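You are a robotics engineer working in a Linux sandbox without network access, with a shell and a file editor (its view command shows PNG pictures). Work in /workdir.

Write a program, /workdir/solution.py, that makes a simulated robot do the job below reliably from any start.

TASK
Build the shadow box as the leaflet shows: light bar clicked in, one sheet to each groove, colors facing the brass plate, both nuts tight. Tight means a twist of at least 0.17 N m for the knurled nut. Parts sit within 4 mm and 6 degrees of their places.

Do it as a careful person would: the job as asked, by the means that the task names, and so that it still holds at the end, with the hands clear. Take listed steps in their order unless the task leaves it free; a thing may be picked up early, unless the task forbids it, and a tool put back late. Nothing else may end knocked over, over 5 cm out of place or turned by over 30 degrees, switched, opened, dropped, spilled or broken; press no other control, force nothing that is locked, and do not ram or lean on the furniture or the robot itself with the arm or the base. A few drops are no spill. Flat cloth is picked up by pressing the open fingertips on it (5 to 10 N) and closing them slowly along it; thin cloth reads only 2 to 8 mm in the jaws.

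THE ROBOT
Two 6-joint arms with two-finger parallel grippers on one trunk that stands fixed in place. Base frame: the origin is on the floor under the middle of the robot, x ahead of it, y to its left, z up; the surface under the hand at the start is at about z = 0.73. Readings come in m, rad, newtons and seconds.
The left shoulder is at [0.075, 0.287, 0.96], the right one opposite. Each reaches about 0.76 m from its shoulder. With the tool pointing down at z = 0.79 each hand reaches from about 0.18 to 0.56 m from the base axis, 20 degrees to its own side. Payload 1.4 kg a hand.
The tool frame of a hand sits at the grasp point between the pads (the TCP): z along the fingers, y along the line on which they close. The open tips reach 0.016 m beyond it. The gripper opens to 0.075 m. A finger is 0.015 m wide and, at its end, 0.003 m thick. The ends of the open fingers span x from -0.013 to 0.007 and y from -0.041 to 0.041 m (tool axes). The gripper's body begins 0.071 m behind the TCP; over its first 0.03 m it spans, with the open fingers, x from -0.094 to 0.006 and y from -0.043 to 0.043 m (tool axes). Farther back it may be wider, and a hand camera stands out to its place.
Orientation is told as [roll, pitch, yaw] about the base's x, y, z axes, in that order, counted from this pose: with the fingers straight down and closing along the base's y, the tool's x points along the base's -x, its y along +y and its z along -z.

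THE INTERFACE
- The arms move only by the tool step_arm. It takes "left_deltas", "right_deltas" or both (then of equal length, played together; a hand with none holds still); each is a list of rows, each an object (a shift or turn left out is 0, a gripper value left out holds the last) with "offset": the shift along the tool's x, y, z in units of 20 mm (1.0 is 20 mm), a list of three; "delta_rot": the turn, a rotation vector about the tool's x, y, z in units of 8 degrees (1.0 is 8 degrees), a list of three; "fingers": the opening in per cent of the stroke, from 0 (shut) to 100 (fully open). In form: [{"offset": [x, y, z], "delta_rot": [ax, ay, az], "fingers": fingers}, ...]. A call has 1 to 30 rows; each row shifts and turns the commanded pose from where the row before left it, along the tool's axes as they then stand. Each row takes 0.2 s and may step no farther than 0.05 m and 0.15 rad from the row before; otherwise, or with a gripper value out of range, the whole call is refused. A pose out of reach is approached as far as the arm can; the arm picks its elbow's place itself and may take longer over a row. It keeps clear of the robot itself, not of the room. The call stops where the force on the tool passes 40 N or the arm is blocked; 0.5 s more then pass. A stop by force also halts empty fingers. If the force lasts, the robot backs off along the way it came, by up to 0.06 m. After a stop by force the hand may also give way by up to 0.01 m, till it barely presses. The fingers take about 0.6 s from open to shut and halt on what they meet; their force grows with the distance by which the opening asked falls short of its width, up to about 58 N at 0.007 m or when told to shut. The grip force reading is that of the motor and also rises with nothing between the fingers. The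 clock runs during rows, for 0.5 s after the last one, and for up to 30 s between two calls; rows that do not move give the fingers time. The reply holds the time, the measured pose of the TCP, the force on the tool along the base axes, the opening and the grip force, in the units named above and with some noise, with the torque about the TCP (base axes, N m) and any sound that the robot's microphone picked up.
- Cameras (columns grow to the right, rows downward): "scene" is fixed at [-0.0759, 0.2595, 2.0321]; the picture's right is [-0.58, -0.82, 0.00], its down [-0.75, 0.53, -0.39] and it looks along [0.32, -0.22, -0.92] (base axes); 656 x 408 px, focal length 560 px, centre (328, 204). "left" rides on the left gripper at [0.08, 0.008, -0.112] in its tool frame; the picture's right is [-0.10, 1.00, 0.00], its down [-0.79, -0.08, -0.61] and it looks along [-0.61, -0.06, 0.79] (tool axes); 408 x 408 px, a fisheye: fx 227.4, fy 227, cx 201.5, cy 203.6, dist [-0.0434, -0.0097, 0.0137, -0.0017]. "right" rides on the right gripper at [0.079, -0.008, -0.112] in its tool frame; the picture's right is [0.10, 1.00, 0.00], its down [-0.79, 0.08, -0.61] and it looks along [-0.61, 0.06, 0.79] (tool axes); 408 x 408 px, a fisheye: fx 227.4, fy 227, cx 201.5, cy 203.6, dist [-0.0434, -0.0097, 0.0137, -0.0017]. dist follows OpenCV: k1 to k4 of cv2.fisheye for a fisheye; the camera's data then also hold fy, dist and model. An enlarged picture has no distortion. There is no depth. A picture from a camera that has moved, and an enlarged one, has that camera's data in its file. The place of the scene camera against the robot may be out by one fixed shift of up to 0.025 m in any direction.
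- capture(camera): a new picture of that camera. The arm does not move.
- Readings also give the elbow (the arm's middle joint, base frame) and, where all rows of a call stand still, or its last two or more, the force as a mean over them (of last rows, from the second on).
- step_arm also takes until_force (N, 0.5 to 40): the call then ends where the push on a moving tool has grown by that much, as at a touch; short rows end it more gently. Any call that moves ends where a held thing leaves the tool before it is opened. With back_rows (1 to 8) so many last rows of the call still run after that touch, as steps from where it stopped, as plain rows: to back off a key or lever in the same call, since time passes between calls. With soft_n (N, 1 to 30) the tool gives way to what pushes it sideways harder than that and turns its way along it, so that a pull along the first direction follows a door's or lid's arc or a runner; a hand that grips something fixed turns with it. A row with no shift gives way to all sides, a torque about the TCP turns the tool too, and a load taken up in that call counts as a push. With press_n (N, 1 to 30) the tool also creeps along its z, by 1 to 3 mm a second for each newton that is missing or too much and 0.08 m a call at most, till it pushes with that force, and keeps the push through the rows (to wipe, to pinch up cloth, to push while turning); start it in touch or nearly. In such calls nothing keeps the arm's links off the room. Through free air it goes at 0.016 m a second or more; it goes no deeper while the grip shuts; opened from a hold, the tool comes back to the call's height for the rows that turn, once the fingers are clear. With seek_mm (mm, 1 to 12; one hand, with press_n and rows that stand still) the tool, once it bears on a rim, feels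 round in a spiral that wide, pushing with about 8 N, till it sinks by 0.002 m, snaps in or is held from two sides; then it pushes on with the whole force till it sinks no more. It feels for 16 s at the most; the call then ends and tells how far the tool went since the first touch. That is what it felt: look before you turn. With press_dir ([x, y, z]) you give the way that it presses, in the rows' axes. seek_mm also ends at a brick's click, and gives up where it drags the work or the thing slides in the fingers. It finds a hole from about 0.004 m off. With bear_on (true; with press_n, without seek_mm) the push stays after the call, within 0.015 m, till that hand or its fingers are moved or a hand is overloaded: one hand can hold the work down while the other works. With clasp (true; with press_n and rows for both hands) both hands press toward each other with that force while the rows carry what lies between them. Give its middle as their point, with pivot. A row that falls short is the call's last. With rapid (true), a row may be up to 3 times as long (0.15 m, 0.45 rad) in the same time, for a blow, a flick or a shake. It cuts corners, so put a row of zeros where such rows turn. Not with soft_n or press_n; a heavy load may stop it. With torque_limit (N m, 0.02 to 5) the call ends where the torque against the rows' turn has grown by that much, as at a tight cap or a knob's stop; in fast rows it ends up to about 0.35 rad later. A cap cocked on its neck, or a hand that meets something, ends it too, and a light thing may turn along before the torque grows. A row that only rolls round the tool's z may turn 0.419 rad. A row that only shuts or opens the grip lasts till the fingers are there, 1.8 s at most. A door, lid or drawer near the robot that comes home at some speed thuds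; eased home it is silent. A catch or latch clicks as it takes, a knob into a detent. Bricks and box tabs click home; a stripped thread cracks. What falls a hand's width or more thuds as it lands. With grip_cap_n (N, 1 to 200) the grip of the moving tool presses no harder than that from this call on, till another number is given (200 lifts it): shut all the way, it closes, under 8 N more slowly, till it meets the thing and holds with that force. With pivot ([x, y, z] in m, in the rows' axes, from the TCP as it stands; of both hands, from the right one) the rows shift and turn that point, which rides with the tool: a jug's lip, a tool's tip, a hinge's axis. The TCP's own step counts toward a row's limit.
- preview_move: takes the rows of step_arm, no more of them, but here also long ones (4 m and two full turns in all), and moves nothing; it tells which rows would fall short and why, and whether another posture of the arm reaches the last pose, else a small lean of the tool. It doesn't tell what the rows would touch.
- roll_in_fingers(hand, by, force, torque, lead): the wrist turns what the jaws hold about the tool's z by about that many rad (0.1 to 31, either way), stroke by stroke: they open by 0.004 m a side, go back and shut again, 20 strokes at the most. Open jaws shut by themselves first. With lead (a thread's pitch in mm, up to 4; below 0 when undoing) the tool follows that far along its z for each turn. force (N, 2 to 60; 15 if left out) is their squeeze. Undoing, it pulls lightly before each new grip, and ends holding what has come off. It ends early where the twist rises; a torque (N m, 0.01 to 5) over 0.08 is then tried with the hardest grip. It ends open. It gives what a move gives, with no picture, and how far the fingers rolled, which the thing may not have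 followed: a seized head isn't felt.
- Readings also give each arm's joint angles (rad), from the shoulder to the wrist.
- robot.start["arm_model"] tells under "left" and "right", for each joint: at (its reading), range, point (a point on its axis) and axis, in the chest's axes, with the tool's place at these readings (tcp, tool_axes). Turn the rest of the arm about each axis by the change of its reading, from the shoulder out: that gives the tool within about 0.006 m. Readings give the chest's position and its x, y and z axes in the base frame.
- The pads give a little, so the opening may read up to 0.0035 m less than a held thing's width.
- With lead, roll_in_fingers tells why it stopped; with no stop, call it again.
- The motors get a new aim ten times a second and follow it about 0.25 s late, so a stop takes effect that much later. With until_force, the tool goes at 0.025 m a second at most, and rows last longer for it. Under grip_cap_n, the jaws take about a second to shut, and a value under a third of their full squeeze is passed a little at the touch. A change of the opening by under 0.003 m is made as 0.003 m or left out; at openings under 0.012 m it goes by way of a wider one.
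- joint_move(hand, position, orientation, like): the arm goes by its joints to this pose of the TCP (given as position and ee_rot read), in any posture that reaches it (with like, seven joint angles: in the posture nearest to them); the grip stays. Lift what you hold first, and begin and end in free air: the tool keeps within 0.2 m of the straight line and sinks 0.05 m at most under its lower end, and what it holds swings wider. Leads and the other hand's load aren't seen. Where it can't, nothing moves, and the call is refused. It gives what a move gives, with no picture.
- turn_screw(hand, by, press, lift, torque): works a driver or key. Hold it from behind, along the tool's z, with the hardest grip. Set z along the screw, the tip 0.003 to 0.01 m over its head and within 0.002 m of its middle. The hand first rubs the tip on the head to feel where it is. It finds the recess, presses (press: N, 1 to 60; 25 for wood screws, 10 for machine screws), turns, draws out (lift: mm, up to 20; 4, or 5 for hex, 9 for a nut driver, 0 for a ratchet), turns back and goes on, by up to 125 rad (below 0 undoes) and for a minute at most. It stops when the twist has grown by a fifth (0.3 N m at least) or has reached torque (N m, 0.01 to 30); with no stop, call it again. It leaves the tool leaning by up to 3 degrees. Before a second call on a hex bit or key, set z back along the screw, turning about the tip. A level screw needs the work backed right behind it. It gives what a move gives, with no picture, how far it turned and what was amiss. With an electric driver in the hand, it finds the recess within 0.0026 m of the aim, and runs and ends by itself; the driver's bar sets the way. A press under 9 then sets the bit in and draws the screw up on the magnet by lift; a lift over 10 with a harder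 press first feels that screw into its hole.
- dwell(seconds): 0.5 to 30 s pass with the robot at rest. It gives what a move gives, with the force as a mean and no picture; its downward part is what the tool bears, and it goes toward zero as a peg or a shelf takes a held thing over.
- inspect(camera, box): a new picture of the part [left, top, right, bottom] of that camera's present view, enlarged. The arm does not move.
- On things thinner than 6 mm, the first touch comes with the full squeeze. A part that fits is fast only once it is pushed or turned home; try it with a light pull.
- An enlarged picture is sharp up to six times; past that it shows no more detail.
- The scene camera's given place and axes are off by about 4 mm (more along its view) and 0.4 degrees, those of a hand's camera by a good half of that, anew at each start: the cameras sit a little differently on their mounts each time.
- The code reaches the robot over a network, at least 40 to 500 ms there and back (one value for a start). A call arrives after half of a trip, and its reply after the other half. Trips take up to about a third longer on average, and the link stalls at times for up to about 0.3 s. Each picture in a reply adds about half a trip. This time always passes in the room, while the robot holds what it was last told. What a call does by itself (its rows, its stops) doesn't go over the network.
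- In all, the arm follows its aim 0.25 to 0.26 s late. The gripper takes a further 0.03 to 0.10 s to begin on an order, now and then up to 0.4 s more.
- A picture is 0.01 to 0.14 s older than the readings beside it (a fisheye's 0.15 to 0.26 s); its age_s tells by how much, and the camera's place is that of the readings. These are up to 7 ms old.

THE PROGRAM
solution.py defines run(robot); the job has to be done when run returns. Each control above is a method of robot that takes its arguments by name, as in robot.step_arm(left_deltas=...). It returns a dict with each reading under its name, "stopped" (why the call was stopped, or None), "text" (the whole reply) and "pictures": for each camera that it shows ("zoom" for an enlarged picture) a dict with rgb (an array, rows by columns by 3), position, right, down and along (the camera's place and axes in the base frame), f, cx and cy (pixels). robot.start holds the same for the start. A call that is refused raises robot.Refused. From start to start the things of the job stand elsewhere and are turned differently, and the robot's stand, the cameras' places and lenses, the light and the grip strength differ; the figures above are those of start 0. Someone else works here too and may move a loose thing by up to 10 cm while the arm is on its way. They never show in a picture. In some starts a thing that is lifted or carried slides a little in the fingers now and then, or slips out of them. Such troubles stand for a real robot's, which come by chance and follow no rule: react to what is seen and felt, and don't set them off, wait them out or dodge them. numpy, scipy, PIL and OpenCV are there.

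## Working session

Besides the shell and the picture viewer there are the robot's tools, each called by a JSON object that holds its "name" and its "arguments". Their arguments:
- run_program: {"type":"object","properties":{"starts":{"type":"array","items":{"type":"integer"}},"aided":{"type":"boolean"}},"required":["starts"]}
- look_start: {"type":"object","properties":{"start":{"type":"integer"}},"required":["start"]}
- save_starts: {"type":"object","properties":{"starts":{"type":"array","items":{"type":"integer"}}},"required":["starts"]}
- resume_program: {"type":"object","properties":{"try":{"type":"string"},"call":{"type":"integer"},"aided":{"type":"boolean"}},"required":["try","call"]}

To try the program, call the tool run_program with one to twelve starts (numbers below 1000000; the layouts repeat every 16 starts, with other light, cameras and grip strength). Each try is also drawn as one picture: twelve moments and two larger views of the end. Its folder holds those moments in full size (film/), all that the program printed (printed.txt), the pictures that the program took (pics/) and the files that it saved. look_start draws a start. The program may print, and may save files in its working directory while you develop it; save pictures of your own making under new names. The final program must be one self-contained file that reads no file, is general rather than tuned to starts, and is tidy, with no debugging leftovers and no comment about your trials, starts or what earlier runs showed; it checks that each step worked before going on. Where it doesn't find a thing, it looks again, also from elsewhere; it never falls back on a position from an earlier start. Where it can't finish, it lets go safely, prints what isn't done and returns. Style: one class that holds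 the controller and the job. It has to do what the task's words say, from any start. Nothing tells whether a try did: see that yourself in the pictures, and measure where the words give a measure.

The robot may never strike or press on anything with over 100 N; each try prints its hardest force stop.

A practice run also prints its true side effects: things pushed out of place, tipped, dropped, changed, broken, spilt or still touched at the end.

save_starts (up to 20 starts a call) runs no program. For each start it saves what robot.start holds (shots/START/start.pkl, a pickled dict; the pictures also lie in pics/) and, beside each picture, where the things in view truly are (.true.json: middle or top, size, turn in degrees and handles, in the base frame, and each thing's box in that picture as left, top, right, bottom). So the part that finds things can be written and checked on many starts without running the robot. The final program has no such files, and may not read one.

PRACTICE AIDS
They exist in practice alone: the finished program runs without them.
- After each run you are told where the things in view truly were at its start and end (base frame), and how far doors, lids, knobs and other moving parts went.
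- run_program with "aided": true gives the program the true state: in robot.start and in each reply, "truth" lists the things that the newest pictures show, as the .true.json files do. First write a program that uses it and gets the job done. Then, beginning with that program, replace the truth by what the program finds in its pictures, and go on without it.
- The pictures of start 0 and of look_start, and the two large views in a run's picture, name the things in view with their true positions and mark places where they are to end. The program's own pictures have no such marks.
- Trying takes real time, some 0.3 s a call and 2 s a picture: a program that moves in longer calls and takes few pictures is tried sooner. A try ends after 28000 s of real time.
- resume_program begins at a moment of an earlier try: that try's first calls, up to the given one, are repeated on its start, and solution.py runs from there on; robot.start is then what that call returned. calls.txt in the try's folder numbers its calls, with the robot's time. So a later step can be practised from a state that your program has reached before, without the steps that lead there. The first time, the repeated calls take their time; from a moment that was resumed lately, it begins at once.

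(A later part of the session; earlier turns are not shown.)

```bash
cd /workdir && cat src/e_motion.py src/f_plan.py
```

```text
    # ------------------------------------------------------------ moving

    def joints_for(self, hand, pose):
        """The readings at which the tool truly stands at this pose."""
        errors, base = self.arms[hand].errors, frame(shoulder(hand))
        plain = base @ inverse(base @ nudge(errors[BASE])) @ pose @ inverse(nudge(errors[REST]))
        joints = solve(hand, plain) - errors[ZERO]
        return joints - errors[SAG] * gravity_torques(*chain(hand, joints))

    def posture(self, hand, pose):
        """Like joints_for; at the wrist's limit the tool leans about its tips or load's foot."""
        feet = [self.parts[name].pose[:3, 3] for name in self.load(hand)]
        pivot = carry(pose, [*feet, TIP][0])
        axis = unit(np.cross(pose[:3, 3] - shoulder(hand), Z))
        for lean in np.arange(0, 10, 0.2) * DEG:
            joints = self.joints_for(hand, swivel(pivot, axis * lean) @ pose)
            if joints[3] < JOINT_HIGH[3] - 0.035:
                break
        if joint_room(joints) < -0.1:
            raise Setback(f"the {hand} arm does not reach there")
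        return joints

    def reaches(self, hand, pose, room):
        return joint_room(self.joints_for(hand, pose)) > room

    def first_reached(self, hand, poses, room):
        return next((pose for pose in poses if self.reaches(hand, pose, room)), poses[-1])

    def rows_to(self, hand, aim):
        arm = self.arms[hand]
        step = twist_of(inverse(arm.aim) @ aim)
        count = int(max(np.linalg.norm(step[:3]) / 0.049, np.linalg.norm(step[3:]) / 0.148)) + 1
        arm.aim = aim
        return [{"offset": list(turn(-step[3:] * k / count) @ step[:3] / count / 0.02),
                 "delta_rot": list(step[3:] / count / (8 * DEG))} for k in range(count)]

    def play(self, hand, path, free=True, push=0 * Z, **limits):
        """Passes through joint readings, one a row, leading the soft joints by what they lag."""
        arm, rows = self.arms[hand], []
        start = arm.joints
        pushes = np.linspace(arm.push, push, min(len(path), 3) + 1)[1:]
        if free:
            arm.wish, arm.way = start, np.zeros(6)
        for count, joints in enumerate([*path, path[-1]]):
            arm.way, arm.wish = (arm.way + (joints - arm.wish) / 0.002).clip(-1, 1), joints
            arm.push = pushes[min(count, len(pushes) - 1)]
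            give = screws(hand, joints)[:3].T @ arm.push / STIFFNESS
            aim = joints + lag_terms(hand, joints, arm.way, arm.anchor) @ arm.lag + give
            aim = aim.clip(JOINT_LOW - 0.05, JOINT_HIGH - 0.005)
            rows += self.rows_to(hand, chain(hand, aim)[2])
        for k in range(0, len(rows), 30):
            self.note(self.robot.step_arm(**{hand + "_deltas": rows[k:k + 30]}, **limits))
            if self.reply["stopped"] or "out of reach" in self.reply["text"]:
                self.lose_aim(hand)
                reason = self.reply["stopped"] or "out of reach"
                raise Setback(f"the {hand} arm has stopped: {reason}")
        if free:
            if np.linalg.norm((chain(hand, arm.wish)[2] - arm.read)[:3, 3]) > 12 * MM:
                if np.linalg.norm(arm.force) > 8:
                    raise Setback(f"something holds the {hand} arm back")
                arm.trust += np.diag(LAG_SPREAD ** 2)
            self.learn_lag(hand, np.linalg.norm(arm.joints - start))

    def lose_aim(self, hand):
        """The robot has cut a move short, and aims the arm at about where it stands."""
        arm = self.arms[hand]
        self.stand(arm)
        self.unlearn(hand, OFFSET, 0.0, LAG_SPREAD[OFFSET] * np.repeat([2, 4], 3))
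        if not self.reply["stopped"]:
            lag = lag_terms(hand, arm.joints, arm.way, arm.anchor) @ arm.lag
            arm.aim = chain(hand, arm.joints + lag)[2]

    @staticmethod
    def stand(arm):
        arm.aim, arm.anchor, arm.wish = arm.read, arm.read[:3, 3], arm.joints
        arm.way, arm.push = np.zeros(6), np.zeros(3)

    def unlearn(self, hand, terms, value, doubt):
        arm, terms = self.arms[hand], np.arange(len(LAG_SPREAD))[terms]
        arm.lag[terms] = value
        arm.trust[terms] = arm.trust[:, terms] = 0
        arm.trust[terms, terms] = doubt ** 2

    def learn_lag(self, hand, way_gone):
        """Each joint that has just slid shows how far it lags."""
        arm = self.arms[hand]
        moved = np.eye(len(arm.lag))
        moved[OFFSET, OFFSET] = adjoint(frame(arm.anchor - arm.read[:3, 3]))
        arm.lag, arm.trust = moved @ arm.lag, moved @ arm.trust @ moved.T
        arm.anchor = arm.read[:3, 3]
        slid = abs(arm.way) == 1
        terms = lag_terms(hand, arm.joints, arm.way, arm.anchor)[slid]
        surprise = (solve(hand, arm.aim) - arm.joints)[slid] - terms @ arm.lag
        scatter = terms[:, OFFSET] * AIM_SCATTER
        arm.trust += np.diag(LAG_DRIFT ** 2) * (0.2 + min(way_gone / 0.3, 2))
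        noise = scatter @ scatter.T + np.eye(slid.sum()) * 0.0012 ** 2
        expected = terms @ arm.trust @ terms.T + noise
        expected *= max(1, surprise @ np.linalg.solve(expected, surprise) / 15)
        gain = np.linalg.solve(expected, terms @ arm.trust).T
        arm.lag += gain @ surprise
        arm.trust -= gain @ terms @ arm.trust

    def glide(self, hand, *poses, pace=0.012, free=True, **options):
        """Moves the tool along straight lines; in contact it goes on from its last aim."""
        arm, path = self.arms[hand], []
        last = self.true_tool(hand, arm.joints if free else arm.wish)[0]
        for pose in poses:
            step = twist_of(inverse(last) @ pose)
            length = max(np.linalg.norm(step[:3]), 0.25 * np.linalg.norm(step[3:]), 1e-6)
            shares = np.linspace(0, 1, int(length / pace) + 2)[1:]
            if free and pose is poses[-1]:
                easing = 1 - np.array([6, 3, 1.2, 0.3]) * MM / length
                shares = np.union1d(shares, easing[easing > 1 - shares[0]])
            path += [self.posture(hand, between(last, pose, share)) for share in shares]
            last = pose
        self.play(hand, path, free, **options)

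    def swing(self, hand, *postures, pace=0.1):
        """Moves by the joints, starting and ending each leg gently."""
        path = [self.arms[hand].joints]
        for goal in postures:
            count = int(np.linalg.norm(goal - path[-1]) / pace) + 3
            speeds = np.minimum(np.minimum(np.arange(count) + 1, count - np.arange(count)), 3)
            path += list(path[-1] + np.outer(np.cumsum(speeds) / speeds.sum(), goal - path[-1]))
        self.play(hand, path[1:])

    def grip(self, hand, gap, **options):
        rows = [{"fingers": float(np.clip(gap / 0.075 * 100, 0, 100))}]
        self.note(self.robot.step_arm(**{hand + "_deltas": rows}, **options))
        return self.arms[hand].gap

    # ------------------------------------------------------------ keeping clear

    def things(self):
        """The shapes of both hands and of all parts."""
        forms = {hand: hand_shape(round(arm.gap / MM)) for hand, arm in self.arms.items()}
        forms.update({name: part.form for name, part in self.parts.items()
                      if not self.missing & {name, part.parent}})
        return forms

    def load(self, bearer):
        """The parts that a hand or a part is known to bear."""
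        return [name for name, part in self.parts.items()
                if part.parent == bearer and name not in self.missing]

    def gauge(self, hand, gap=None, ignore=(), laden=True):
        """A function that tells how much room the arm has, beyond its doubt, at some readings."""
        other, load = OTHER[hand], self.load(hand)
        links = arm_points(other, self.arms[other].joints)
        fixed = [*self.furniture, *zip(links - GIRTH[:, None], links + GIRTH[:, None])]
        if self.missing & set(BASES):
            fixed.append([(0, -2, 0), (2, 2, TABLE + 0.18)])
        world = [(np.eye(4), np.array(fixed))]
        for name, form in self.things().items():
            if name not in (hand, *load, *ignore):
                growth = np.array([[-0.02], [0.02]]) * (name == other)
                world.append((inverse(self.where(name)), form.boxes + growth))
        body = [hand_shape(round((self.arms[hand].gap if gap is None else gap) / MM)).skin]
        body += [carry(self.parts[name].pose, self.parts[name].form.skin) for name in load if laden]
        body = np.vstack(body)
        margins = np.r_[0.5 * MM + 0.04 * np.linalg.norm(body - TIP, axis=1), GIRTH]

        def clearance(joints):
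            tool = self.true_tool(hand, joints)[0]
            points = np.vstack([carry(tool, body), arm_points(hand, joints)])
            upper_arm = np.linspace(shoulder(hand) - 0.04 * Z, chain(hand, joints)[0][2], 6)
            least = min(0.03, cdist(points[:len(body):5], upper_arm).min() - 0.06)
            for back, boxes in world:
                own = carry(back, points)
                near = outside(own, boxes[:, 0].min(0), boxes[:, 1].max(0)) < margins + least
                if near.any():
                    gaps = outside(own[near, None], boxes[:, 0], boxes[:, 1]).min(1)
                    least = min(least, (gaps - margins[near]).min())
            return least
        return clearance

    def best_pose(self, hand, options, gap=None, ignore=(), spare=0.0):
        """Of options (cost, poses to be reached), the number of the one with the most room."""
        clearance = self.gauge(hand, gap, ignore, laden=False)
        postures = [[self.joints_for(hand, pose) for pose in poses] for _, poses in options]
        costs = [cost + strain(joints) for (cost, _), joints in zip(options, postures)]
        best, least = None, np.inf
        for number in np.argsort(costs):
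            cost = costs[number]
            for joints in postures[number]:
                if cost < least:
                    cost += np.exp((spare - clearance(joints)) / (2 * MM))
            if cost < least:
                best, least = number, cost
        return best, least

    def route(self, hand, goal):
        """Postures that lead to the goal through free air, from a lazily checked road map."""
        start, clearance = self.arms[hand].joints, self.gauge(hand)
        ends = [(chain(hand, joints)[2], clearance(joints)) for joints in (start, goal)]

        def free(joints):
            tool = chain(hand, joints)[2]
            needs = [room + 0.15 * np.linalg.norm(tool[:3, 3] - pose[:3, 3]) for pose, room in ends]
            return clearance(joints) > min(12 * MM, *needs) - 1.5 * MM

        nodes, checked = [start, goal], {}
        for count in (0, 20, 60, 200):
            for share in self.rng.uniform(-0.4, 1.4, count).clip(0, 1):
                pose = chain(hand, start + share * (goal - start))[2]
                pose[:3, 3] += Z * self.rng.uniform(0, 0.16)
                pose[:3, 3] += self.rng.normal(size=3) * self.rng.uniform(0, 0.08)
                joints = solve(hand, pose).clip(JOINT_LOW + 0.05, JOINT_HIGH - 0.05)
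                if free(joints):
                    nodes.append(joints)
            lengths = np.linalg.norm(np.array(nodes)[:, None] - nodes, axis=2) + 0.05
            for _ in range(3 * count + 1):
                for (a, b), passable in checked.items():
                    lengths[a, b] *= passable
                before = dijkstra(lengths, indices=1, return_predecessors=True)[1]
                if before[0] < 0:
                    break
                way = [0]
                while way[-1] != 1:
                    way.append(before[way[-1]])
                for a, b in zip(way, way[1:]):
                    if (a, b) not in checked:
                        steps = np.linspace(nodes[a], nodes[b], int(lengths[a, b] / 0.035) + 2)
                        checked[a, b] = checked[b, a] = all(map(free, self.rng.permutation(steps)))
                    if not checked[a, b]:
                        break
                else:
                    return [nodes[k] for k in way[1:]]
        raise Setback(f"the {hand} arm finds no free way")

    def come_clear(self, hand):
        """Draws a hand that is in among things straight up, as far as it needs and reaches."""
        clearance, start = self.gauge(hand), self.where(hand)
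        for height in np.arange(0, 0.16, 0.01):
            joints = self.posture(hand, lifted(start, height))
            if clearance(joints) > 0 or joint_room(joints) < 0.03:
                break
        if height > 0:
            self.glide(hand, lifted(start, height))

    def travel(self, hand, pose):
        goal = self.posture(hand, pose).clip(JOINT_LOW + 0.02, JOINT_HIGH - 0.02)
        if self.gauge(hand)(goal) < -0.02:
            raise Setback(f"something is in the {hand} arm's way")
        if abs(goal - self.arms[hand].joints).max() > 0.03:
            self.come_clear(hand)
            self.swing(hand, *self.route(hand, goal))

    def park(self, hand):
        side = HANDS[hand]
        self.travel(hand, frame((0.21, 0.44 * side, 1.02), pointing(40 * DEG * side, 10 * DEG)))

    def stand_back(self, hand):
        with suppress(Setback):
            self.park(hand)

    def park_both(self):
        for hand in HANDS:
            self.park(hand)

    def watch(self, hand, points, yaws):
        """Sets a free hand's camera to see some points, facing one of these ways if it can."""
        arm, options = self.arms[hand], []
        self.grip(hand, 0.075)
        tilts, distances = (0, 15, 30, 45), (0.23, 0.29, 0.36)
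        for (rank, yaw), tilt, distance in product(enumerate(yaws), tilts, distances):
            target = arm.mount[:3, 3] + distance * turn(-Y * 22 * DEG) @ Z
            pose = frame(points.mean(0), pointing(yaw * DEG, tilt * DEG)) @ frame(-target)
            if self.reaches(hand, pose, 0):
                eye = carry(pose, arm.mount[:3, 3])
                hidden = np.mean(behind_trunk(points, eye) | ~self.in_sight(points, eye, hand))
                options.append((5 * hidden + 0.1 * rank + 4 * distance - tilt / 100, [pose]))
        for _ in range(min(4, len(options))):
            number, cost = self.best_pose(hand, options, spare=0.012)
            with suppress(Setback):
                if cost < 8:
                    self.travel(hand, options.pop(number)[1][0])
                    return True
        return False
```

```bash
cd /workdir && cat src/g_find.py
```

```text
    # ------------------------------------------------------------ finding

    def likely_poses(self, picture, form, rest, middle, reach):
        """Poses of a resting shape within reach of a point that suit a picture, best first."""
        step, back = 1.5 * MM, inverse(self.camera(picture["hand"])[0])
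        marks, courses, spots, halo = template(form, rest)
        span, rim = int(reach / step), int(np.linalg.norm(marks, axis=1).max() / step) + 8
        grid = (np.moveaxis(np.indices([2 * (span + rim) + 1] * 2), 0, -1) - span - rim) * step

        @lru_cache(maxsize=None)
        def layers(height):
            points = np.dstack([grid, np.full(grid.shape[:2], height * MM)]) + middle
            pixels = project(picture, carry(back, points))
            view, shown = pick(picture["smooth"], pixels), in_picture(picture, pixels, 4)
            colour = likeness(view, form.colour) if form.colour else 0
            return [layer * shown for layer in (*edge_fields(view), colour)]

        def mean(points, yaw, kinds=repeat(8)):
            cells = np.round(points @ turn(Z * yaw)[:2].T / step).astype(int) + rim
            return sum(layers(round(z / MM))[kind][i:i + 2 * span:2, j:j + 2 * span:2] / len(points)
                       for (i, j), z, kind in zip(cells, points[:, 2], kinds))

        yaws = np.arange(0, 360, 4) * DEG
        scores = np.array([mean(marks, yaw, np.round((courses + yaw) / np.pi * 8).astype(int) % 8)
                           + mean(spots, yaw) - 0.6 * np.max([mean(side, yaw) for side in halo], 0)
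                           for yaw in yaws])
        while True:
            k, i, j = np.unravel_index(scores.argmax(), scores.shape)
            yield spot(*middle + np.array([2 * i - span, 2 * j - span, 0]) * step, yaws[k]) @ rest
            alike = abs(np.sin(yaws - yaws[k])) * rim * step < 0.04
            scores[alike, max(i - 5, 0):i + 6, max(j - 5, 0):j + 6] = -1

    def suppose(self, hand, name, pose):
        """Enters a part where a hand's camera shows it, so that it shares that camera's error."""
        doubt = spread(7, 7, 6, 5, 5, 5) if name in self.strayed else spread(4, 4, 0.3, yaw=2.5)
        self.put(name, pose, spread(2.5, 12, 0.3, yaw=2.5) if name == "light bar" else doubt)
        camera, slopes = self.camera(hand)
        ray, flow = (pose - camera)[:3, 3], adjoint(frame(-pose[:3, 3])) @ slopes
        mixing, index = np.eye(len(self.covariance)), self.parts[name].index
        shared = np.vstack([flow[:3] - np.outer(ray / ray[2], flow[2]), np.outer(Z, flow[5])])
        mixing[index:index + 6] += adjoint(frame(rotation=pose[:3, :3].T)) @ shared
        self.covariance = mixing @ self.covariance @ mixing.T

    def either_way(self, hand, name, pose):
        """The better fit of a part to a close-up: at this pose, or turned half round.

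        A sheet's outline is the same either way, so it is tried as it is.
        The bar's lamps repeat, so the bar is tried at several places along its length.
        """
        self.suppose(hand, name, pose)
        points, fits = self.outline(name, 0.02), []
        picture, middle = self.photo(hand, points), (points.min(0) + points.max(0)) / 2
        shifts = np.arange(-20, 21, 5) * MM if name == "light bar" else [0]
        for way, shift in product([0] if name in SHEETS else (0, np.pi), shifts):
            self.suppose(hand, name, swivel(middle, Z * way) @ pose @ spot(shift))
            fits.append(self.match(picture, self.woodwork(name)))
        return max(fits, key=lambda fit: fit.evidence)

    def tell_face(self, hand, name, landing):
        """Settles how a fallen sheet lies: its ends as before, and its colour on its front.

        A sheet that is alike on both faces is taken to have its foot toward its landing point.
        """
        picture, pose = self.photo(hand, self.outline(name)), self.where(name)
        faces = tint([SHEETS[name], PAPER if name in RACKED["left"] else SHEETS[name]])
        votes, middle = 0, SHEET.corners.mean(0)
        for side in both(1):
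            colours = self.colours_at(picture, name, SHEET_BORDER * (1, side, 1))
            from_front, from_back = cdist(faces, tint(colours))
            votes += side * np.sign(from_back - from_front).sum()
        if pose[1, 0] > 0:
            pose, votes = pose @ swivel(middle, Z * np.pi), -votes
        if (votes or pose[:3, 2] @ (carry(pose, middle) - landing)) < 0:
            pose = pose @ swivel(middle, X * np.pi)
        self.suppose(hand, name, pose)
        self.see(picture, name)

    def woodwork(self, base, *but):
        """A part with the wooden parts that it bears."""
        return [base] + [name for name in self.load(base)
                         if self.parts[name].form.colour == WALNUT and name not in but]

    def ground(self, name, point):
        """The height of the broad top that a part would stand on at a point, and whose it is."""
        tops = [(TABLE, None)]
        for other, form in self.things().items():
            if name not in BASES and other != name and other in (*BASES, "lid"):
                pose, (low, high) = self.where(other), form.boxes[0]
                if outside(carry(inverse(pose), point)[:2], low[:2], high[:2]) < 0:
                    tops.append((pose[2, 3] + high[2], other))
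        return max(tops, key=lambda top: top[0])

    def taken(self, points, *but):
        """Tells for each point if some other thing is there."""
        return np.any([outside(carry(inverse(self.where(name)), points), *box) < 3 * MM
                       for name, form in self.things().items() if name not in but
                       for box in form.boxes], axis=0)

    def pick_out(self, hand, name, last, reach):
        """Searches a hand's view for a part about its last pose; returns the best fit."""
        form, middle = self.parts[name].form, np.r_[last[:2, 3], self.ground(name, last[:3, 3])[0]]
        picture = self.photo(hand, None if name in BASES else middle + reach * COMPASS)
        guesses = zip(*[self.likely_poses(picture, form, rest, middle, reach)
                        for rest in form.rests])
        settled, fits = lifted(last, middle[2] - carry(last, form.corners)[:, 2].min()), []
        props = [] if name in (*BASES, *LOOSE) else TRAYS.values()
        leaning = [lifted(settled, 0.017) @ spin(form.along * angle * DEG)
                   for angle in (-33, 33, -55, 55) if props]
        for poses in islice(linked([[settled, *leaning]], guesses), 11):
            for pose in poses:
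                centre = carry(pose, form.boxes[0].mean(0))
                rise = self.ground(name, centre)[0] - middle[2]
                if name in BASES or not self.taken(centre + rise * Z, name, *props):
                    fits.append(self.either_way(hand, name, lifted(pose, rise)))
            if any(fit.likeness > SURE + 0.1 * (name in self.strayed) for fit in fits):
                break
        return max(fits, key=lambda fit: fit.likeness, default=None)

    def hover(self, hand, point, yaw=90, back=0.03):
        """Holds a hand's camera high over a point, as near as the arm gets."""
        self.park(OTHER[hand])
        self.grip(hand, 0)
        for share, height, tilt in product(np.linspace(0, 0.6, 16), (1.0, 0.96), (-8, 2)):
            axes = pointing(-yaw * DEG * HANDS[hand], tilt * DEG)
            place = np.maximum(point + back * axes[:, 0], (0.25, -1, height))
            pose = frame(place + share * (shoulder(hand) + 0.2 * X - place) * (1, 1, 0), axes)
            if self.reaches(hand, pose, 0.1):
                return self.travel(hand, pose)
        raise Setback(f"the {hand} arm does not reach there")

    def find(self, hand, name):
        """Looks down on a part's last place from several sides, ever more widely."""
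        last, pose, parent = self.where(name), self.parts[name].pose, self.parts[name].parent
        views = (90, 0.03, 0.16), (40, 0.03, 0.18), (90, 0.11, 0.26), (0, 0.05, 0.26)
        for yaw, back, reach in views:
            with suppress(Setback):
                self.hover(hand, last[:3, 3], yaw, back)
            self.missing.discard(name)
            fit = self.pick_out(hand, name, last, reach)
            if fit and fit.likeness > LIKELY:
                self.adopt(fit)
                if name in SHEETS:
                    self.tell_face(hand, name, np.r_[last[:2, 3], TABLE])
                bearer = self.ground(name, self.outline(name).mean(0))[1]
                if bearer in TRAYS.values():
                    tilt = 2 if name in self.strayed else 0.02
                    self.attach(name, bearer, spread(1.5, 1.5, 0.3 + tilt, tilt, tilt, 1))
                self.toppled -= {name}
                self.toppled |= {name} if self.where(name)[2, 2] < 0.97 else set()
                return
            self.put(name, pose, spread(), parent)
            self.missing.add(name)
        raise Setback(f"the {name} is not to be found")

    def find_front(self, hand, name):
        """Looks at a long side of a part, which shows which way it faces."""
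        pose, form = self.where(name), self.parts[name].form
        along, (low, high) = pose[:3, :3] @ form.along, form.boxes[0]
        across, yaw = np.cross(Z, along) @ pose[:3, :3], np.arctan2(along[1], along[0]) / DEG
        spots = [(low + high) / 2 + (high - low) * (a * form.along + b * across)
                 for a in (-0.2, 0, 0.2) for b in both(0.52)]
        yaws = np.c_[fan(yaw - 90, 60), fan(yaw + 90, 60)].ravel()
        if not self.watch(hand, carry(pose, spots), yaws):
            raise Setback(f"the front of the {name} is not to be seen", name)
        if name in SHEETS:
            self.look(hand, name)
        else:
            self.adopt(self.either_way(hand, name, pose))

    def find_trays(self):
        for hand, tray in TRAYS.items():
            if tray in self.missing:
                self.find(hand, tray)
                for name in LOOSE:
                    if name in self.missing and self.parts[name].parent == tray:
                        with suppress(Setback):
                            self.find(hand, name)

    def nearer_hand(self, name):
        """The hand that is nearer to a part, a free one first."""
        y = self.where(name)[1, 3]
        return min(HANDS, key=lambda hand: len(self.load(hand)) - HANDS[hand] * y)

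    def find_plinth(self):
        if "plinth" in self.missing:
            hand = self.nearer_hand("plinth")
            self.find(hand, "plinth")
            self.find_front(hand, "plinth")
            self.park(hand)

    def calibrate(self, hand):
        """Shows a hand the plinth from two sides, which tells how its arm errs."""
        views = 0
        for yaw in (90, 20, 55, 0):
            self.hover(hand, self.where("plinth")[:3, 3], yaw)
            fits = [self.match(self.photo(hand, self.outline("plinth", margin)), ["plinth"])
                    for margin in (0.05, 0.03, 0.01)]
            fit = max(fits, key=lambda fit: fit.likeness)
            if fit.likeness > LIKELY:
                self.adopt(fit)
            views += self.look(hand, "plinth")
            if views == 2:
                return
        raise Setback(f"the {hand} camera does not see the plinth", "plinth")

    def survey(self):
        """Finds all things, first the plinth, whose clear edges show best how the arms err."""
        for hand in HANDS:
            self.sight_fingers(hand)
            self.park(hand)
        self.find("right", "plinth")
        self.calibrate("right")
        self.calibrate("left")
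        self.find_trays()
        x, y, _ = self.middle = np.mean([self.where(tray)[:3, 3] for tray in TRAYS.values()], 0)
        self.furniture += [box + (x, y, 0) for box in LEAFLET]
        self.park_both()
        self.find_front(self.nearer_hand("plinth"), "plinth")

    def begin(self, name, hand=None):
        """Finds what is missing of the things that a step needs, and parks the other hand."""
        self.find_trays()
        self.find_plinth()
        if name in self.missing:
            self.find(self.nearer_hand(name), name)
        if hand:
            self.park(OTHER[hand])

    def sort_sheets(self, hand):
        """Tells the sheets in a tray apart by their colours."""
        names, misfits = RACKED[hand], []
        borders = np.vstack([carry(self.where(name), SHEET_BORDER) for name in names])
        self.watch(hand, borders, fan(0, 45))
        for name in names:
            picture = self.photo(hand, self.outline(name))
            self.see(picture, name)
            colours = self.colours_at(picture, name, SHEET_BORDER)
            misfits.append([-likeness(colours, SHEETS[other]).sum() for other in names])
        order = linear_sum_assignment(misfits)[1]
        self.parts.update(zip([names[k] for k in order], [self.parts[name] for name in names]))
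```

```bash
cd /workdir && cat src/h_hold.py src/i_seat.py
```

```text
    # ------------------------------------------------------------ taking hold

    def holds(self, hand, name):
        """Tells if the fingers' gap is the part's width; a fallen plate may be held aslant."""
        form = self.parts[name].form
        closing = self.where(hand)[:3, 1] @ self.where(name)[:3, :3]
        width = np.ptp(form.corners[:, 2]) if abs(closing[2]) > 0.9 else form.width
        slant = 8 * MM * (name in self.toppled - LOOSE.keys())
        return max(width - 3.5 * MM, 0.6 * MM) < self.arms[hand].gap < width + slant + 2 * MM

    def take_hold(self, hand, name, grasp, gap, way=Z, start=0.035):
        """Brings the open fingers round a part, looking at it on the way, and shuts them."""
        way = self.where(name)[:3, :3] @ way
        strays = [(name, spread(k, k, k, 0.7 * k, 0.7 * k, 0.7 * k)) for k in (6, 10, 14)
                  if name in self.strayed | self.toppled]
        self.grip(hand, gap)
        self.travel(hand, frame(start * way) @ self.where(name) @ grasp)
        heights = [start, *np.arange(0.022, start, 0.03)[::-1], 0]
        for leg in zip(heights, heights[1:]):
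            doubt = 4 if leg[1] else 1
            self.loosen(name, spread(doubt, doubt, doubt / 4, yaw=doubt / 2))
            if not self.look(hand, name, strays=strays):
                raise Setback(f"the {name} is not where it was", name)
            self.glide(hand, *[frame(height * way) @ self.where(name) @ grasp for height in leg],
                       pace=0.008)
        self.grip(hand, 0)
        if not self.holds(hand, name):
            self.grip(hand, gap)
            raise Setback(f"the fingers have missed the {name}", name)

    def take_over(self, hand, name, grasp):
        """Enters a part as held: the pads have centred and squared it."""
        askew = twist_of(inverse(self.where(hand)) @ self.where(name) @ grasp)
        self.put(name, nudge(askew * (1, 0, 1, 0, 1, 0)) @ inverse(grasp), spread(), hand)
        self.loosen(name, spread(1, 0.3, 1, 0.5, 1.5, 1))
        self.unlearn(hand, WEIGHT, 0.0, 1.0)
        self.arms[hand].origin = self.where(hand)
        self.relax(hand)

    def attach(self, name, parent, doubt):
        self.put(name, inverse(self.where(parent)) @ self.where(name), doubt, parent)

    def relax(self, hand):
        """Takes the strain out of an arm that has been held back."""
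        self.play(hand, [self.arms[hand].joints])

    def rise(self, hand, height):
        """Goes up as far as the arm reaches, and takes a load out from under the robot's shelf."""
        outward = [SHELF_FRONT + 0.035 - self.outline(name)[:, 0].min() for name in self.load(hand)]
        poses = [spot(max([0, *outward]), 0, h) @ self.where(hand)
                 for h in np.arange(height, 0.025, -0.01)]
        self.glide(hand, self.first_reached(hand, poses, 0.04))

    def take(self, name, hand, plans, gap, height, makeshift=()):
        """Picks a part up, with the given hand if it may; returns the hand and the part's place.

        For either hand, plans lists the (cost, grasp, place) to choose from.
        """
        self.begin(name)
        if name in self.toppled:
            self.set_right(name, plans, gap, height, makeshift)
        part, here, plinth = self.parts[name], self.where(name), self.where("plinth")
        held = part.parent in HANDS
        hand = part.parent if held else hand if part.parent == "plinth" else self.nearer_hand(name)
        self.park(OTHER[hand])
        plans = plans(hand)
        if held:
            plans = [(cost + 5 * np.linalg.norm(twist_of(part.pose @ grasp)[3:]),
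                      inverse(part.pose), place) for cost, grasp, place in plans]
        starts = [] if held else [lifted(here, rise * MM) for rise in (0, 4, 35)]
        options = []
        for cost, grasp, place in plans:
            end = plinth @ place
            options.append((cost - 0.1 * here[:3, 0] @ end[:3, 0],
                            [pose @ grasp for pose in (*starts, end, lifted(end, height))]))
        _, grasp, place = plans[self.best_pose(hand, options, gap - 6 * MM, [name])[0]]
        if not held:
            self.take_hold(hand, name, grasp, gap)
            self.take_over(hand, name, grasp)
            if height:
                self.rise(hand, height)
        return hand, place

    # ------------------------------------------------------------ righting what has toppled

    def set_right(self, name, plans, gap, height, makeshift):
        """Gets a toppled part into a proper grasp, if need be by way of a makeshift one."""
        self.park_both()
        plinth, proper = self.where("plinth"), {hand: [] for hand in HANDS}
        for hand in HANDS:
            for cost, grasp, place in plans(hand):
                option = cost, [lifted(plinth @ place, h) @ grasp for h in (0, height)]
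                _, cost = self.best_pose(hand, [option], gap - 6 * MM, [name])
                proper[hand].append((cost, grasp))
        if self.parts[name].parent not in HANDS:
            opening = 18 * MM if name in SHEETS else max(gap + 4 * MM, 28 * MM)
            self.take_up(name, proper, makeshift, opening)
        if name in self.toppled:
            self.pass_on(name, proper, gap)

    def take_up(self, name, proper, makeshift, gap):
        """Picks a toppled part up with whichever hand and grasp get round it."""
        self.find_front(self.nearer_hand(name), name)
        self.park_both()
        here, choices = self.where(name), []
        jaws = TIP - 2 * MM * Z + np.outer(np.linspace(-0.5, 0.5, 7) * gap, Y)
        for hand in HANDS:
            plans = [(cost + abs(lean) / 20, grasp, grasp @ swivel(0.75 * TIP, X * lean * DEG))
                     for cost, grasp in proper[hand] + [(1.5, grasp) for grasp in makeshift]
                     for lean in ([0] if name in LOOSE else range(-40, 41, 10))]
            pinched = self.taken(np.array([carry(here @ plan[2], jaws) for plan in plans]), name)
            options = [(cost + 10 * other.any(), [here @ pose, here @ pose @ spot(z=-0.035)])
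                       for (cost, _, pose), other in zip(plans, pinched)]
            number, cost = self.best_pose(hand, options, gap - 4 * MM, [name])
            choices.append((cost, hand, *plans[number][1:]))
        cost, hand, grasp, pose = min(choices, key=lambda choice: choice[0])
        if cost > 20:
            raise Setback(f"the fingers do not get round the {name}", name)
        self.take_hold(hand, name, pose, gap, -pose[:3, 2])
        self.take_over(hand, name, grasp)
        if any(grasp is other for _, other in proper[hand]):
            self.toppled.remove(name)
        self.rise(hand, 0.1)

    def meet(self, giver, name, grasp):
        """Holds a part out so that the other hand has room to take it by a grasp."""
        taker, hold, options = OTHER[giver], self.parts[name].pose, []
        centre = carry(hold, self.parts[name].form.corners.mean(0))
        for axes in Rotation.random(3000, self.rng).as_matrix():
            tool = frame((0.38, 0, 1.02), axes) @ frame(-centre)
            other = tool @ hold @ grasp
            inward = HANDS[giver] * (tool - other)[1, 2] + (tool + other)[2, 2]
            if inward < 0:
                postures = [self.joints_for(taker, other @ spot(z=z)) for z in (0, -0.075)]
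                arms = (arm_points(giver, self.joints_for(giver, tool)),
                        arm_points(taker, postures[0]))
                wrists = np.vstack([links[-1] for links in arms])
                crowding = np.exp(max(0.17 - cdist(*arms).min(), 0.18 - wrists[:, 0].min()) / 0.015)
                options.append((inward / 2 + 3 * strain(postures) + crowding,
                                [tool, tool @ spot(z=-0.04)]))
        self.park(taker)
        self.travel(giver, options[self.best_pose(giver, options)[0]][1][0])

    def pass_on(self, name, proper, gap):
        """Hands a part over to the other hand, which takes it by one of its proper grasps."""
        giver, hold = self.parts[name].parent, self.parts[name].pose
        taker, hands = OTHER[giver], (self.things()[giver], hand_shape(round(gap / MM)))
        costs = [cost + np.exp(1 - room_between(*hands, hold @ grasp) / (5 * MM))
                 for cost, grasp in proper[taker]]
        grasp = proper[taker][np.argmin(costs)][1]
        self.meet(giver, name, grasp)
        self.take_hold(taker, name, grasp, gap, start=0.075)
        self.take_over(taker, name, grasp)
        self.toppled.remove(name)
        self.grip(giver, self.arms[giver].gap + 0.014)
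        self.glide(giver, self.where(giver) @ spot(z=-0.04))
        self.park_both()

    # ------------------------------------------------------------ sliding things over the table

    def haul(self, hand, poses):
        """Moves against friction in short legs, each led by the level force that the last took."""
        arm, last = self.arms[hand], self.where(hand)
        for pose in [*poses, poses[-1]]:
            count = int(np.linalg.norm((pose - last)[:3, 3]) / 0.022) + 1
            for k in range(count):
                give = (screws(hand, arm.joints) / STIFFNESS).T
                load = np.linalg.lstsq(give, arm.wish - arm.joints, rcond=1e-3)[0]
                lead = (give @ (load * (1, 1, 0, 1, 1, 1))).clip(-0.15, 0.15)
                goal = self.joints_for(hand, lifted(between(last, pose, (k + 1) / count), MM))
                self.play(hand, np.linspace(arm.wish, goal + 0.8 * lead, 4)[1:], free=False)
            last = pose

    def drag(self, hand, name, grasp, poses):
        """Pinches a wall of a thing and slides the thing through these poses."""
        gap = self.parts[name].form.width + 5.5 * MM
        self.take_hold(hand, name, grasp, gap)
        self.attach(name, hand, spread(1, 1, 1, 1, 1, 1))
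        try:
            self.haul(hand, [pose @ grasp for pose in poses])
        finally:
            pose = self.where(name)
            self.put(name, spot(*pose[:2, 3], TABLE, heading(pose)), spread(5, 5, yaw=4))
            self.relax(hand)
            self.grip(hand, gap)
        self.rise(hand, 0.035)
        if not self.look(hand, name):
            raise Setback(f"the {name} has not come along", name)

    def face_plinth(self):
        """Turns the plinth's brass plate to the robot, where both hands reach all of it."""
        x, y, _ = self.middle
        goal = spot(max(0.28, x - 0.135), y - np.clip(y, -0.02, 0.02), TABLE, -np.pi / 2)
        for _ in range(5):
            self.find_plinth()
            pose = self.where("plinth")
            angle = wrap(heading(goal) - heading(pose))
            if abs(angle) < 6 * DEG and np.linalg.norm((pose - goal)[:3, 3]) < 0.015:
                return
            ways, plans = [], []
            for side, midway, share in product(both(1), (0.33, 0.36, 0.39, 0.42), (1, 0.5)):
                grasp = pinch((-20 * side, 50.8, 20.7), np.pi / 2 * (1 - side))
                poses = [spot(max(midway, x - 0.12), y, TABLE, heading(pose) + share * angle * k)
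                         for k in np.linspace(0, 1, 9)] + [goal] * (share == 1)
                ways.append((1 - share + abs(midway - pose[0, 3]), grasp, poses))
            starts = [lifted(pose, 0.025), pose]
            options = [(cost, [lifted(stage @ grasp, 0.01) for stage in starts + poses])
                       for cost, grasp, poses in ways]
            for hand in HANDS:
                number, cost = self.best_pose(hand, options, 0.028, ["plinth"])
                plans.append((cost, hand, *ways[number][1:]))
            _, hand, grasp, poses = min(plans, key=lambda plan: plan[0])
            self.park(OTHER[hand])
            self.drag(hand, "plinth", grasp, poses)
        raise Setback("the plinth does not turn", "plinth")

    def slide_tray(self, hand, distance):
        """Slides a hand's tray away from the robot by its rim, or toward it."""
        name = TRAYS[hand]
        self.begin(name, hand)
        start = self.where(name)
        goal = spot(distance) @ start
        grasps = [pinch((x, y, 5.5), yaw) for x in (0, -30, 30, -56, 56, -90, 90)
                  for y in both(158.1) for yaw in (0, np.pi)]
        poses = [lifted(start, 0.035), start, between(start, goal, 0.5), goal]
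        options = [(abs(grasp[0, 3]) * 10 + 0.3 * ((start @ grasp - start)[0, 3] * distance < 0),
                    [pose @ grasp for pose in poses]) for grasp in grasps]
        grasp = grasps[self.best_pose(hand, options, 9 * MM, [name])[0]]
        try:
            self.drag(hand, name, grasp, [goal])
        finally:
            self.slid[hand] += (self.where(name) - start)[0, 3]

    def fetch_tray(self, hand, nearest):
        """Brings a tray to where its hand reaches the racks."""
        x = self.where(TRAYS[hand])[0, 3]
        if not nearest - 0.012 < x < 0.425:
            self.slide_tray(hand, np.clip(x, nearest, 0.41) - x)

    def return_trays(self):
        for hand in HANDS:
            while abs(self.slid[hand]) > 0.03:
                self.slide_tray(hand, -self.slid[hand])
        self.park_both()

    # ------------------------------------------------------------ setting in

    def foot(self, name):
        corners = self.parts[name].form.corners
        return corners[corners[:, 2] < MM]

    def off_place(self, name, place):
        """How far a part's foot is beside and above its place on the plinth."""
        foot = self.foot(name)
        shifts = carry(inverse(self.where("plinth") @ place) @ self.where(name), foot) - foot
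        return np.linalg.norm(shifts[:, :2], axis=1).max(), shifts[:, 2].mean()

    def over(self, name, place, height=0.0):
        """The tool's pose that holds a part over its place on the plinth."""
        return lifted(self.where("plinth") @ place, height) @ inverse(self.parts[name].pose)

    def sight(self, name, stray, views=2):
        """Measures a part against the plinth; of two cameras, the first has the better view."""
        self.loosen("plinth", spread(1, 1, yaw=0.5))
        middle = carry(self.where(name), self.foot(name)).mean(0)
        about = np.vstack([self.outline(name), middle + 0.06 * np.vstack([COMPASS, Z, -Z])])
        strays, seen = [(name, stray), ("plinth", spread(6, 6, yaw=3))], 0
        for camera in self.cameras * 2:
            if seen < min(views, len(self.cameras)):
                seen += self.look(camera, name, *self.woodwork("plinth", name), about=about,
                                  strays=strays * (camera == self.cameras[0]))
        if not seen:
            raise Setback(f"the {name} is not seen over its place", name, "plinth")

    def sight_load(self, name):
        if not self.holds(self.parts[name].parent, name):
            raise Setback(f"the {name} has slipped from the fingers", name)
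        self.loosen(name, spread(0.5, 0.2, 0.5, 0.4, 0.7, 0.3))
        self.sight(name, spread(7, 0.2, 5, 0.5, 4, 3))

    def post_cameras(self, hand, name, place, yaws):
        """Lets the other hand watch a part's foot at a place, if it can face one of the yaws."""
        foot = carry(self.where("plinth") @ place, self.foot(name))
        spots = np.vstack(np.linspace(foot, foot.mean(0), 4)[:3])
        watching = len(yaws) and self.watch(OTHER[hand], spots, yaws)
        self.cameras = [OTHER[hand], hand] if watching else [hand]

    def bring(self, hand, name, place, rim, yaws=()):
        """Carries a part over its place, and measures it there."""
        poses = [self.over(name, place, rim + height * MM) for height in (35, 30, 25, 20, 15)]
        self.travel(hand, self.first_reached(hand, poses, 0.06))
        self.post_cameras(hand, name, lifted(place, rim + 8 * MM), yaws)
        self.sight_load(name)

    def dab(self, hand, name, place, rim, toe):
        """Tries a part on an opening; a toe goes in first and is drawn to its end of the slot."""
        def tipped(angle, inset, depth):
            tilt = frame(toe - inset * MM * unit(toe)) @ spin(np.cross(Z, unit(toe)) * angle * DEG)
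            return lifted(place, rim - depth * MM) @ tilt @ frame(-toe)

        self.glide(hand, self.over(name, tipped(2, 1.5, -3)))
        if self.off_place(name, tipped(2, 1.5, -3))[0] < 1.8 * MM:
            moves = (2, 1.5, 3), (2, -1.5, 3.5), (1, -1.5, 4), (0, 0, 7)
            self.glide(hand, *[self.over(name, tipped(*move)) for move in moves], pace=2 * MM,
                       free=False)
        beside, above = self.off_place(name, place)
        return beside < 8 * MM and above < max(rim - 4.5 * MM, 2.5 * MM)

    def sink(self, hand, name, place, height):
        """Lowers a part to a height over its place, and tells if it has got there."""
        self.glide(hand, self.over(name, place, height), pace=6 * MM, free=False)
        return self.off_place(name, place)[1] < height + 5 * MM

    def enter(self, hand, name, place, rim, toe=0 * Z, stages=()):
        """Works a part into an opening, whose rim it meets at this height, and down by stages."""
        for attempt in range(24):
            if attempt % 3 == 0:
                self.glide(hand, self.over(name, place, rim + 8 * MM))
                self.sight_load(name)
            if self.dab(hand, name, place, rim, toe * (-1) ** (attempt // 6)):
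                if all(self.sink(hand, name, place, height * MM) for height in stages):
                    return
        raise Setback(f"the {name} does not go in")

    def press(self, hand, name, place, force):
        """Pushes a part down on its place and returns how high above it the part stays."""
        self.sink(hand, name, place, 0)
        self.play(hand, [self.arms[hand].wish] * 3, free=False, push=-force * Z)
        return self.off_place(name, place)[1]

    def stir(self, hand, name, place):
        """Lowers a part, and leads it round ever more widely while it is caught on a ledge."""
        home = self.over(name, place, -1.5 * MM)
        for radius in (0, 3, 6, 9, 12):
            circle = [spot(x * MM, y * MM) @ home for x, y, _ in ring(0, 0, 0, radius, 8) if radius]
            self.glide(hand, *circle, home, pace=6 * MM, free=False)
            if self.off_place(name, place)[1] < 2.5 * MM:
                break

    def confirm(self, name, place, aside, height):
        beside, above = self.off_place(name, place)
        if beside > aside or above > height:
            raise Setback(f"the {name} is not in its place")

    def let_go(self, hand, name, place, gap, doubt):
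        self.relax(hand)
        self.put(name, place, doubt, "plinth")
        self.grip(hand, gap)
        self.unlearn(hand, WEIGHT, 0.0, 0.3)
        self.rise(hand, 0.04)

    def leave(self, hand, name, place, gap, doubt):
        """Lets go of a part that is home, and sees that it stays there."""
        self.let_go(hand, name, place, gap, doubt)
        self.sight(name, spread(3, 3, 5, 1, 2, 1), views=1)
        self.confirm(name, place, 4 * MM, 2.5 * MM)
        self.put(name, place, doubt, "plinth")
        self.stand_back(OTHER[hand])

    def set_down(self, hand, name, place, gap):
        """Stands a part where the other hand reaches it."""
        self.bring(hand, name, place, 0)
        self.glide(hand, self.over(name, place, 5 * MM))
        self.glide(hand, self.over(name, place, -4 * MM), pace=2 * MM, free=False)
        self.let_go(hand, name, place, gap, spread(2, 2, yaw=2))
        self.park(hand)
```

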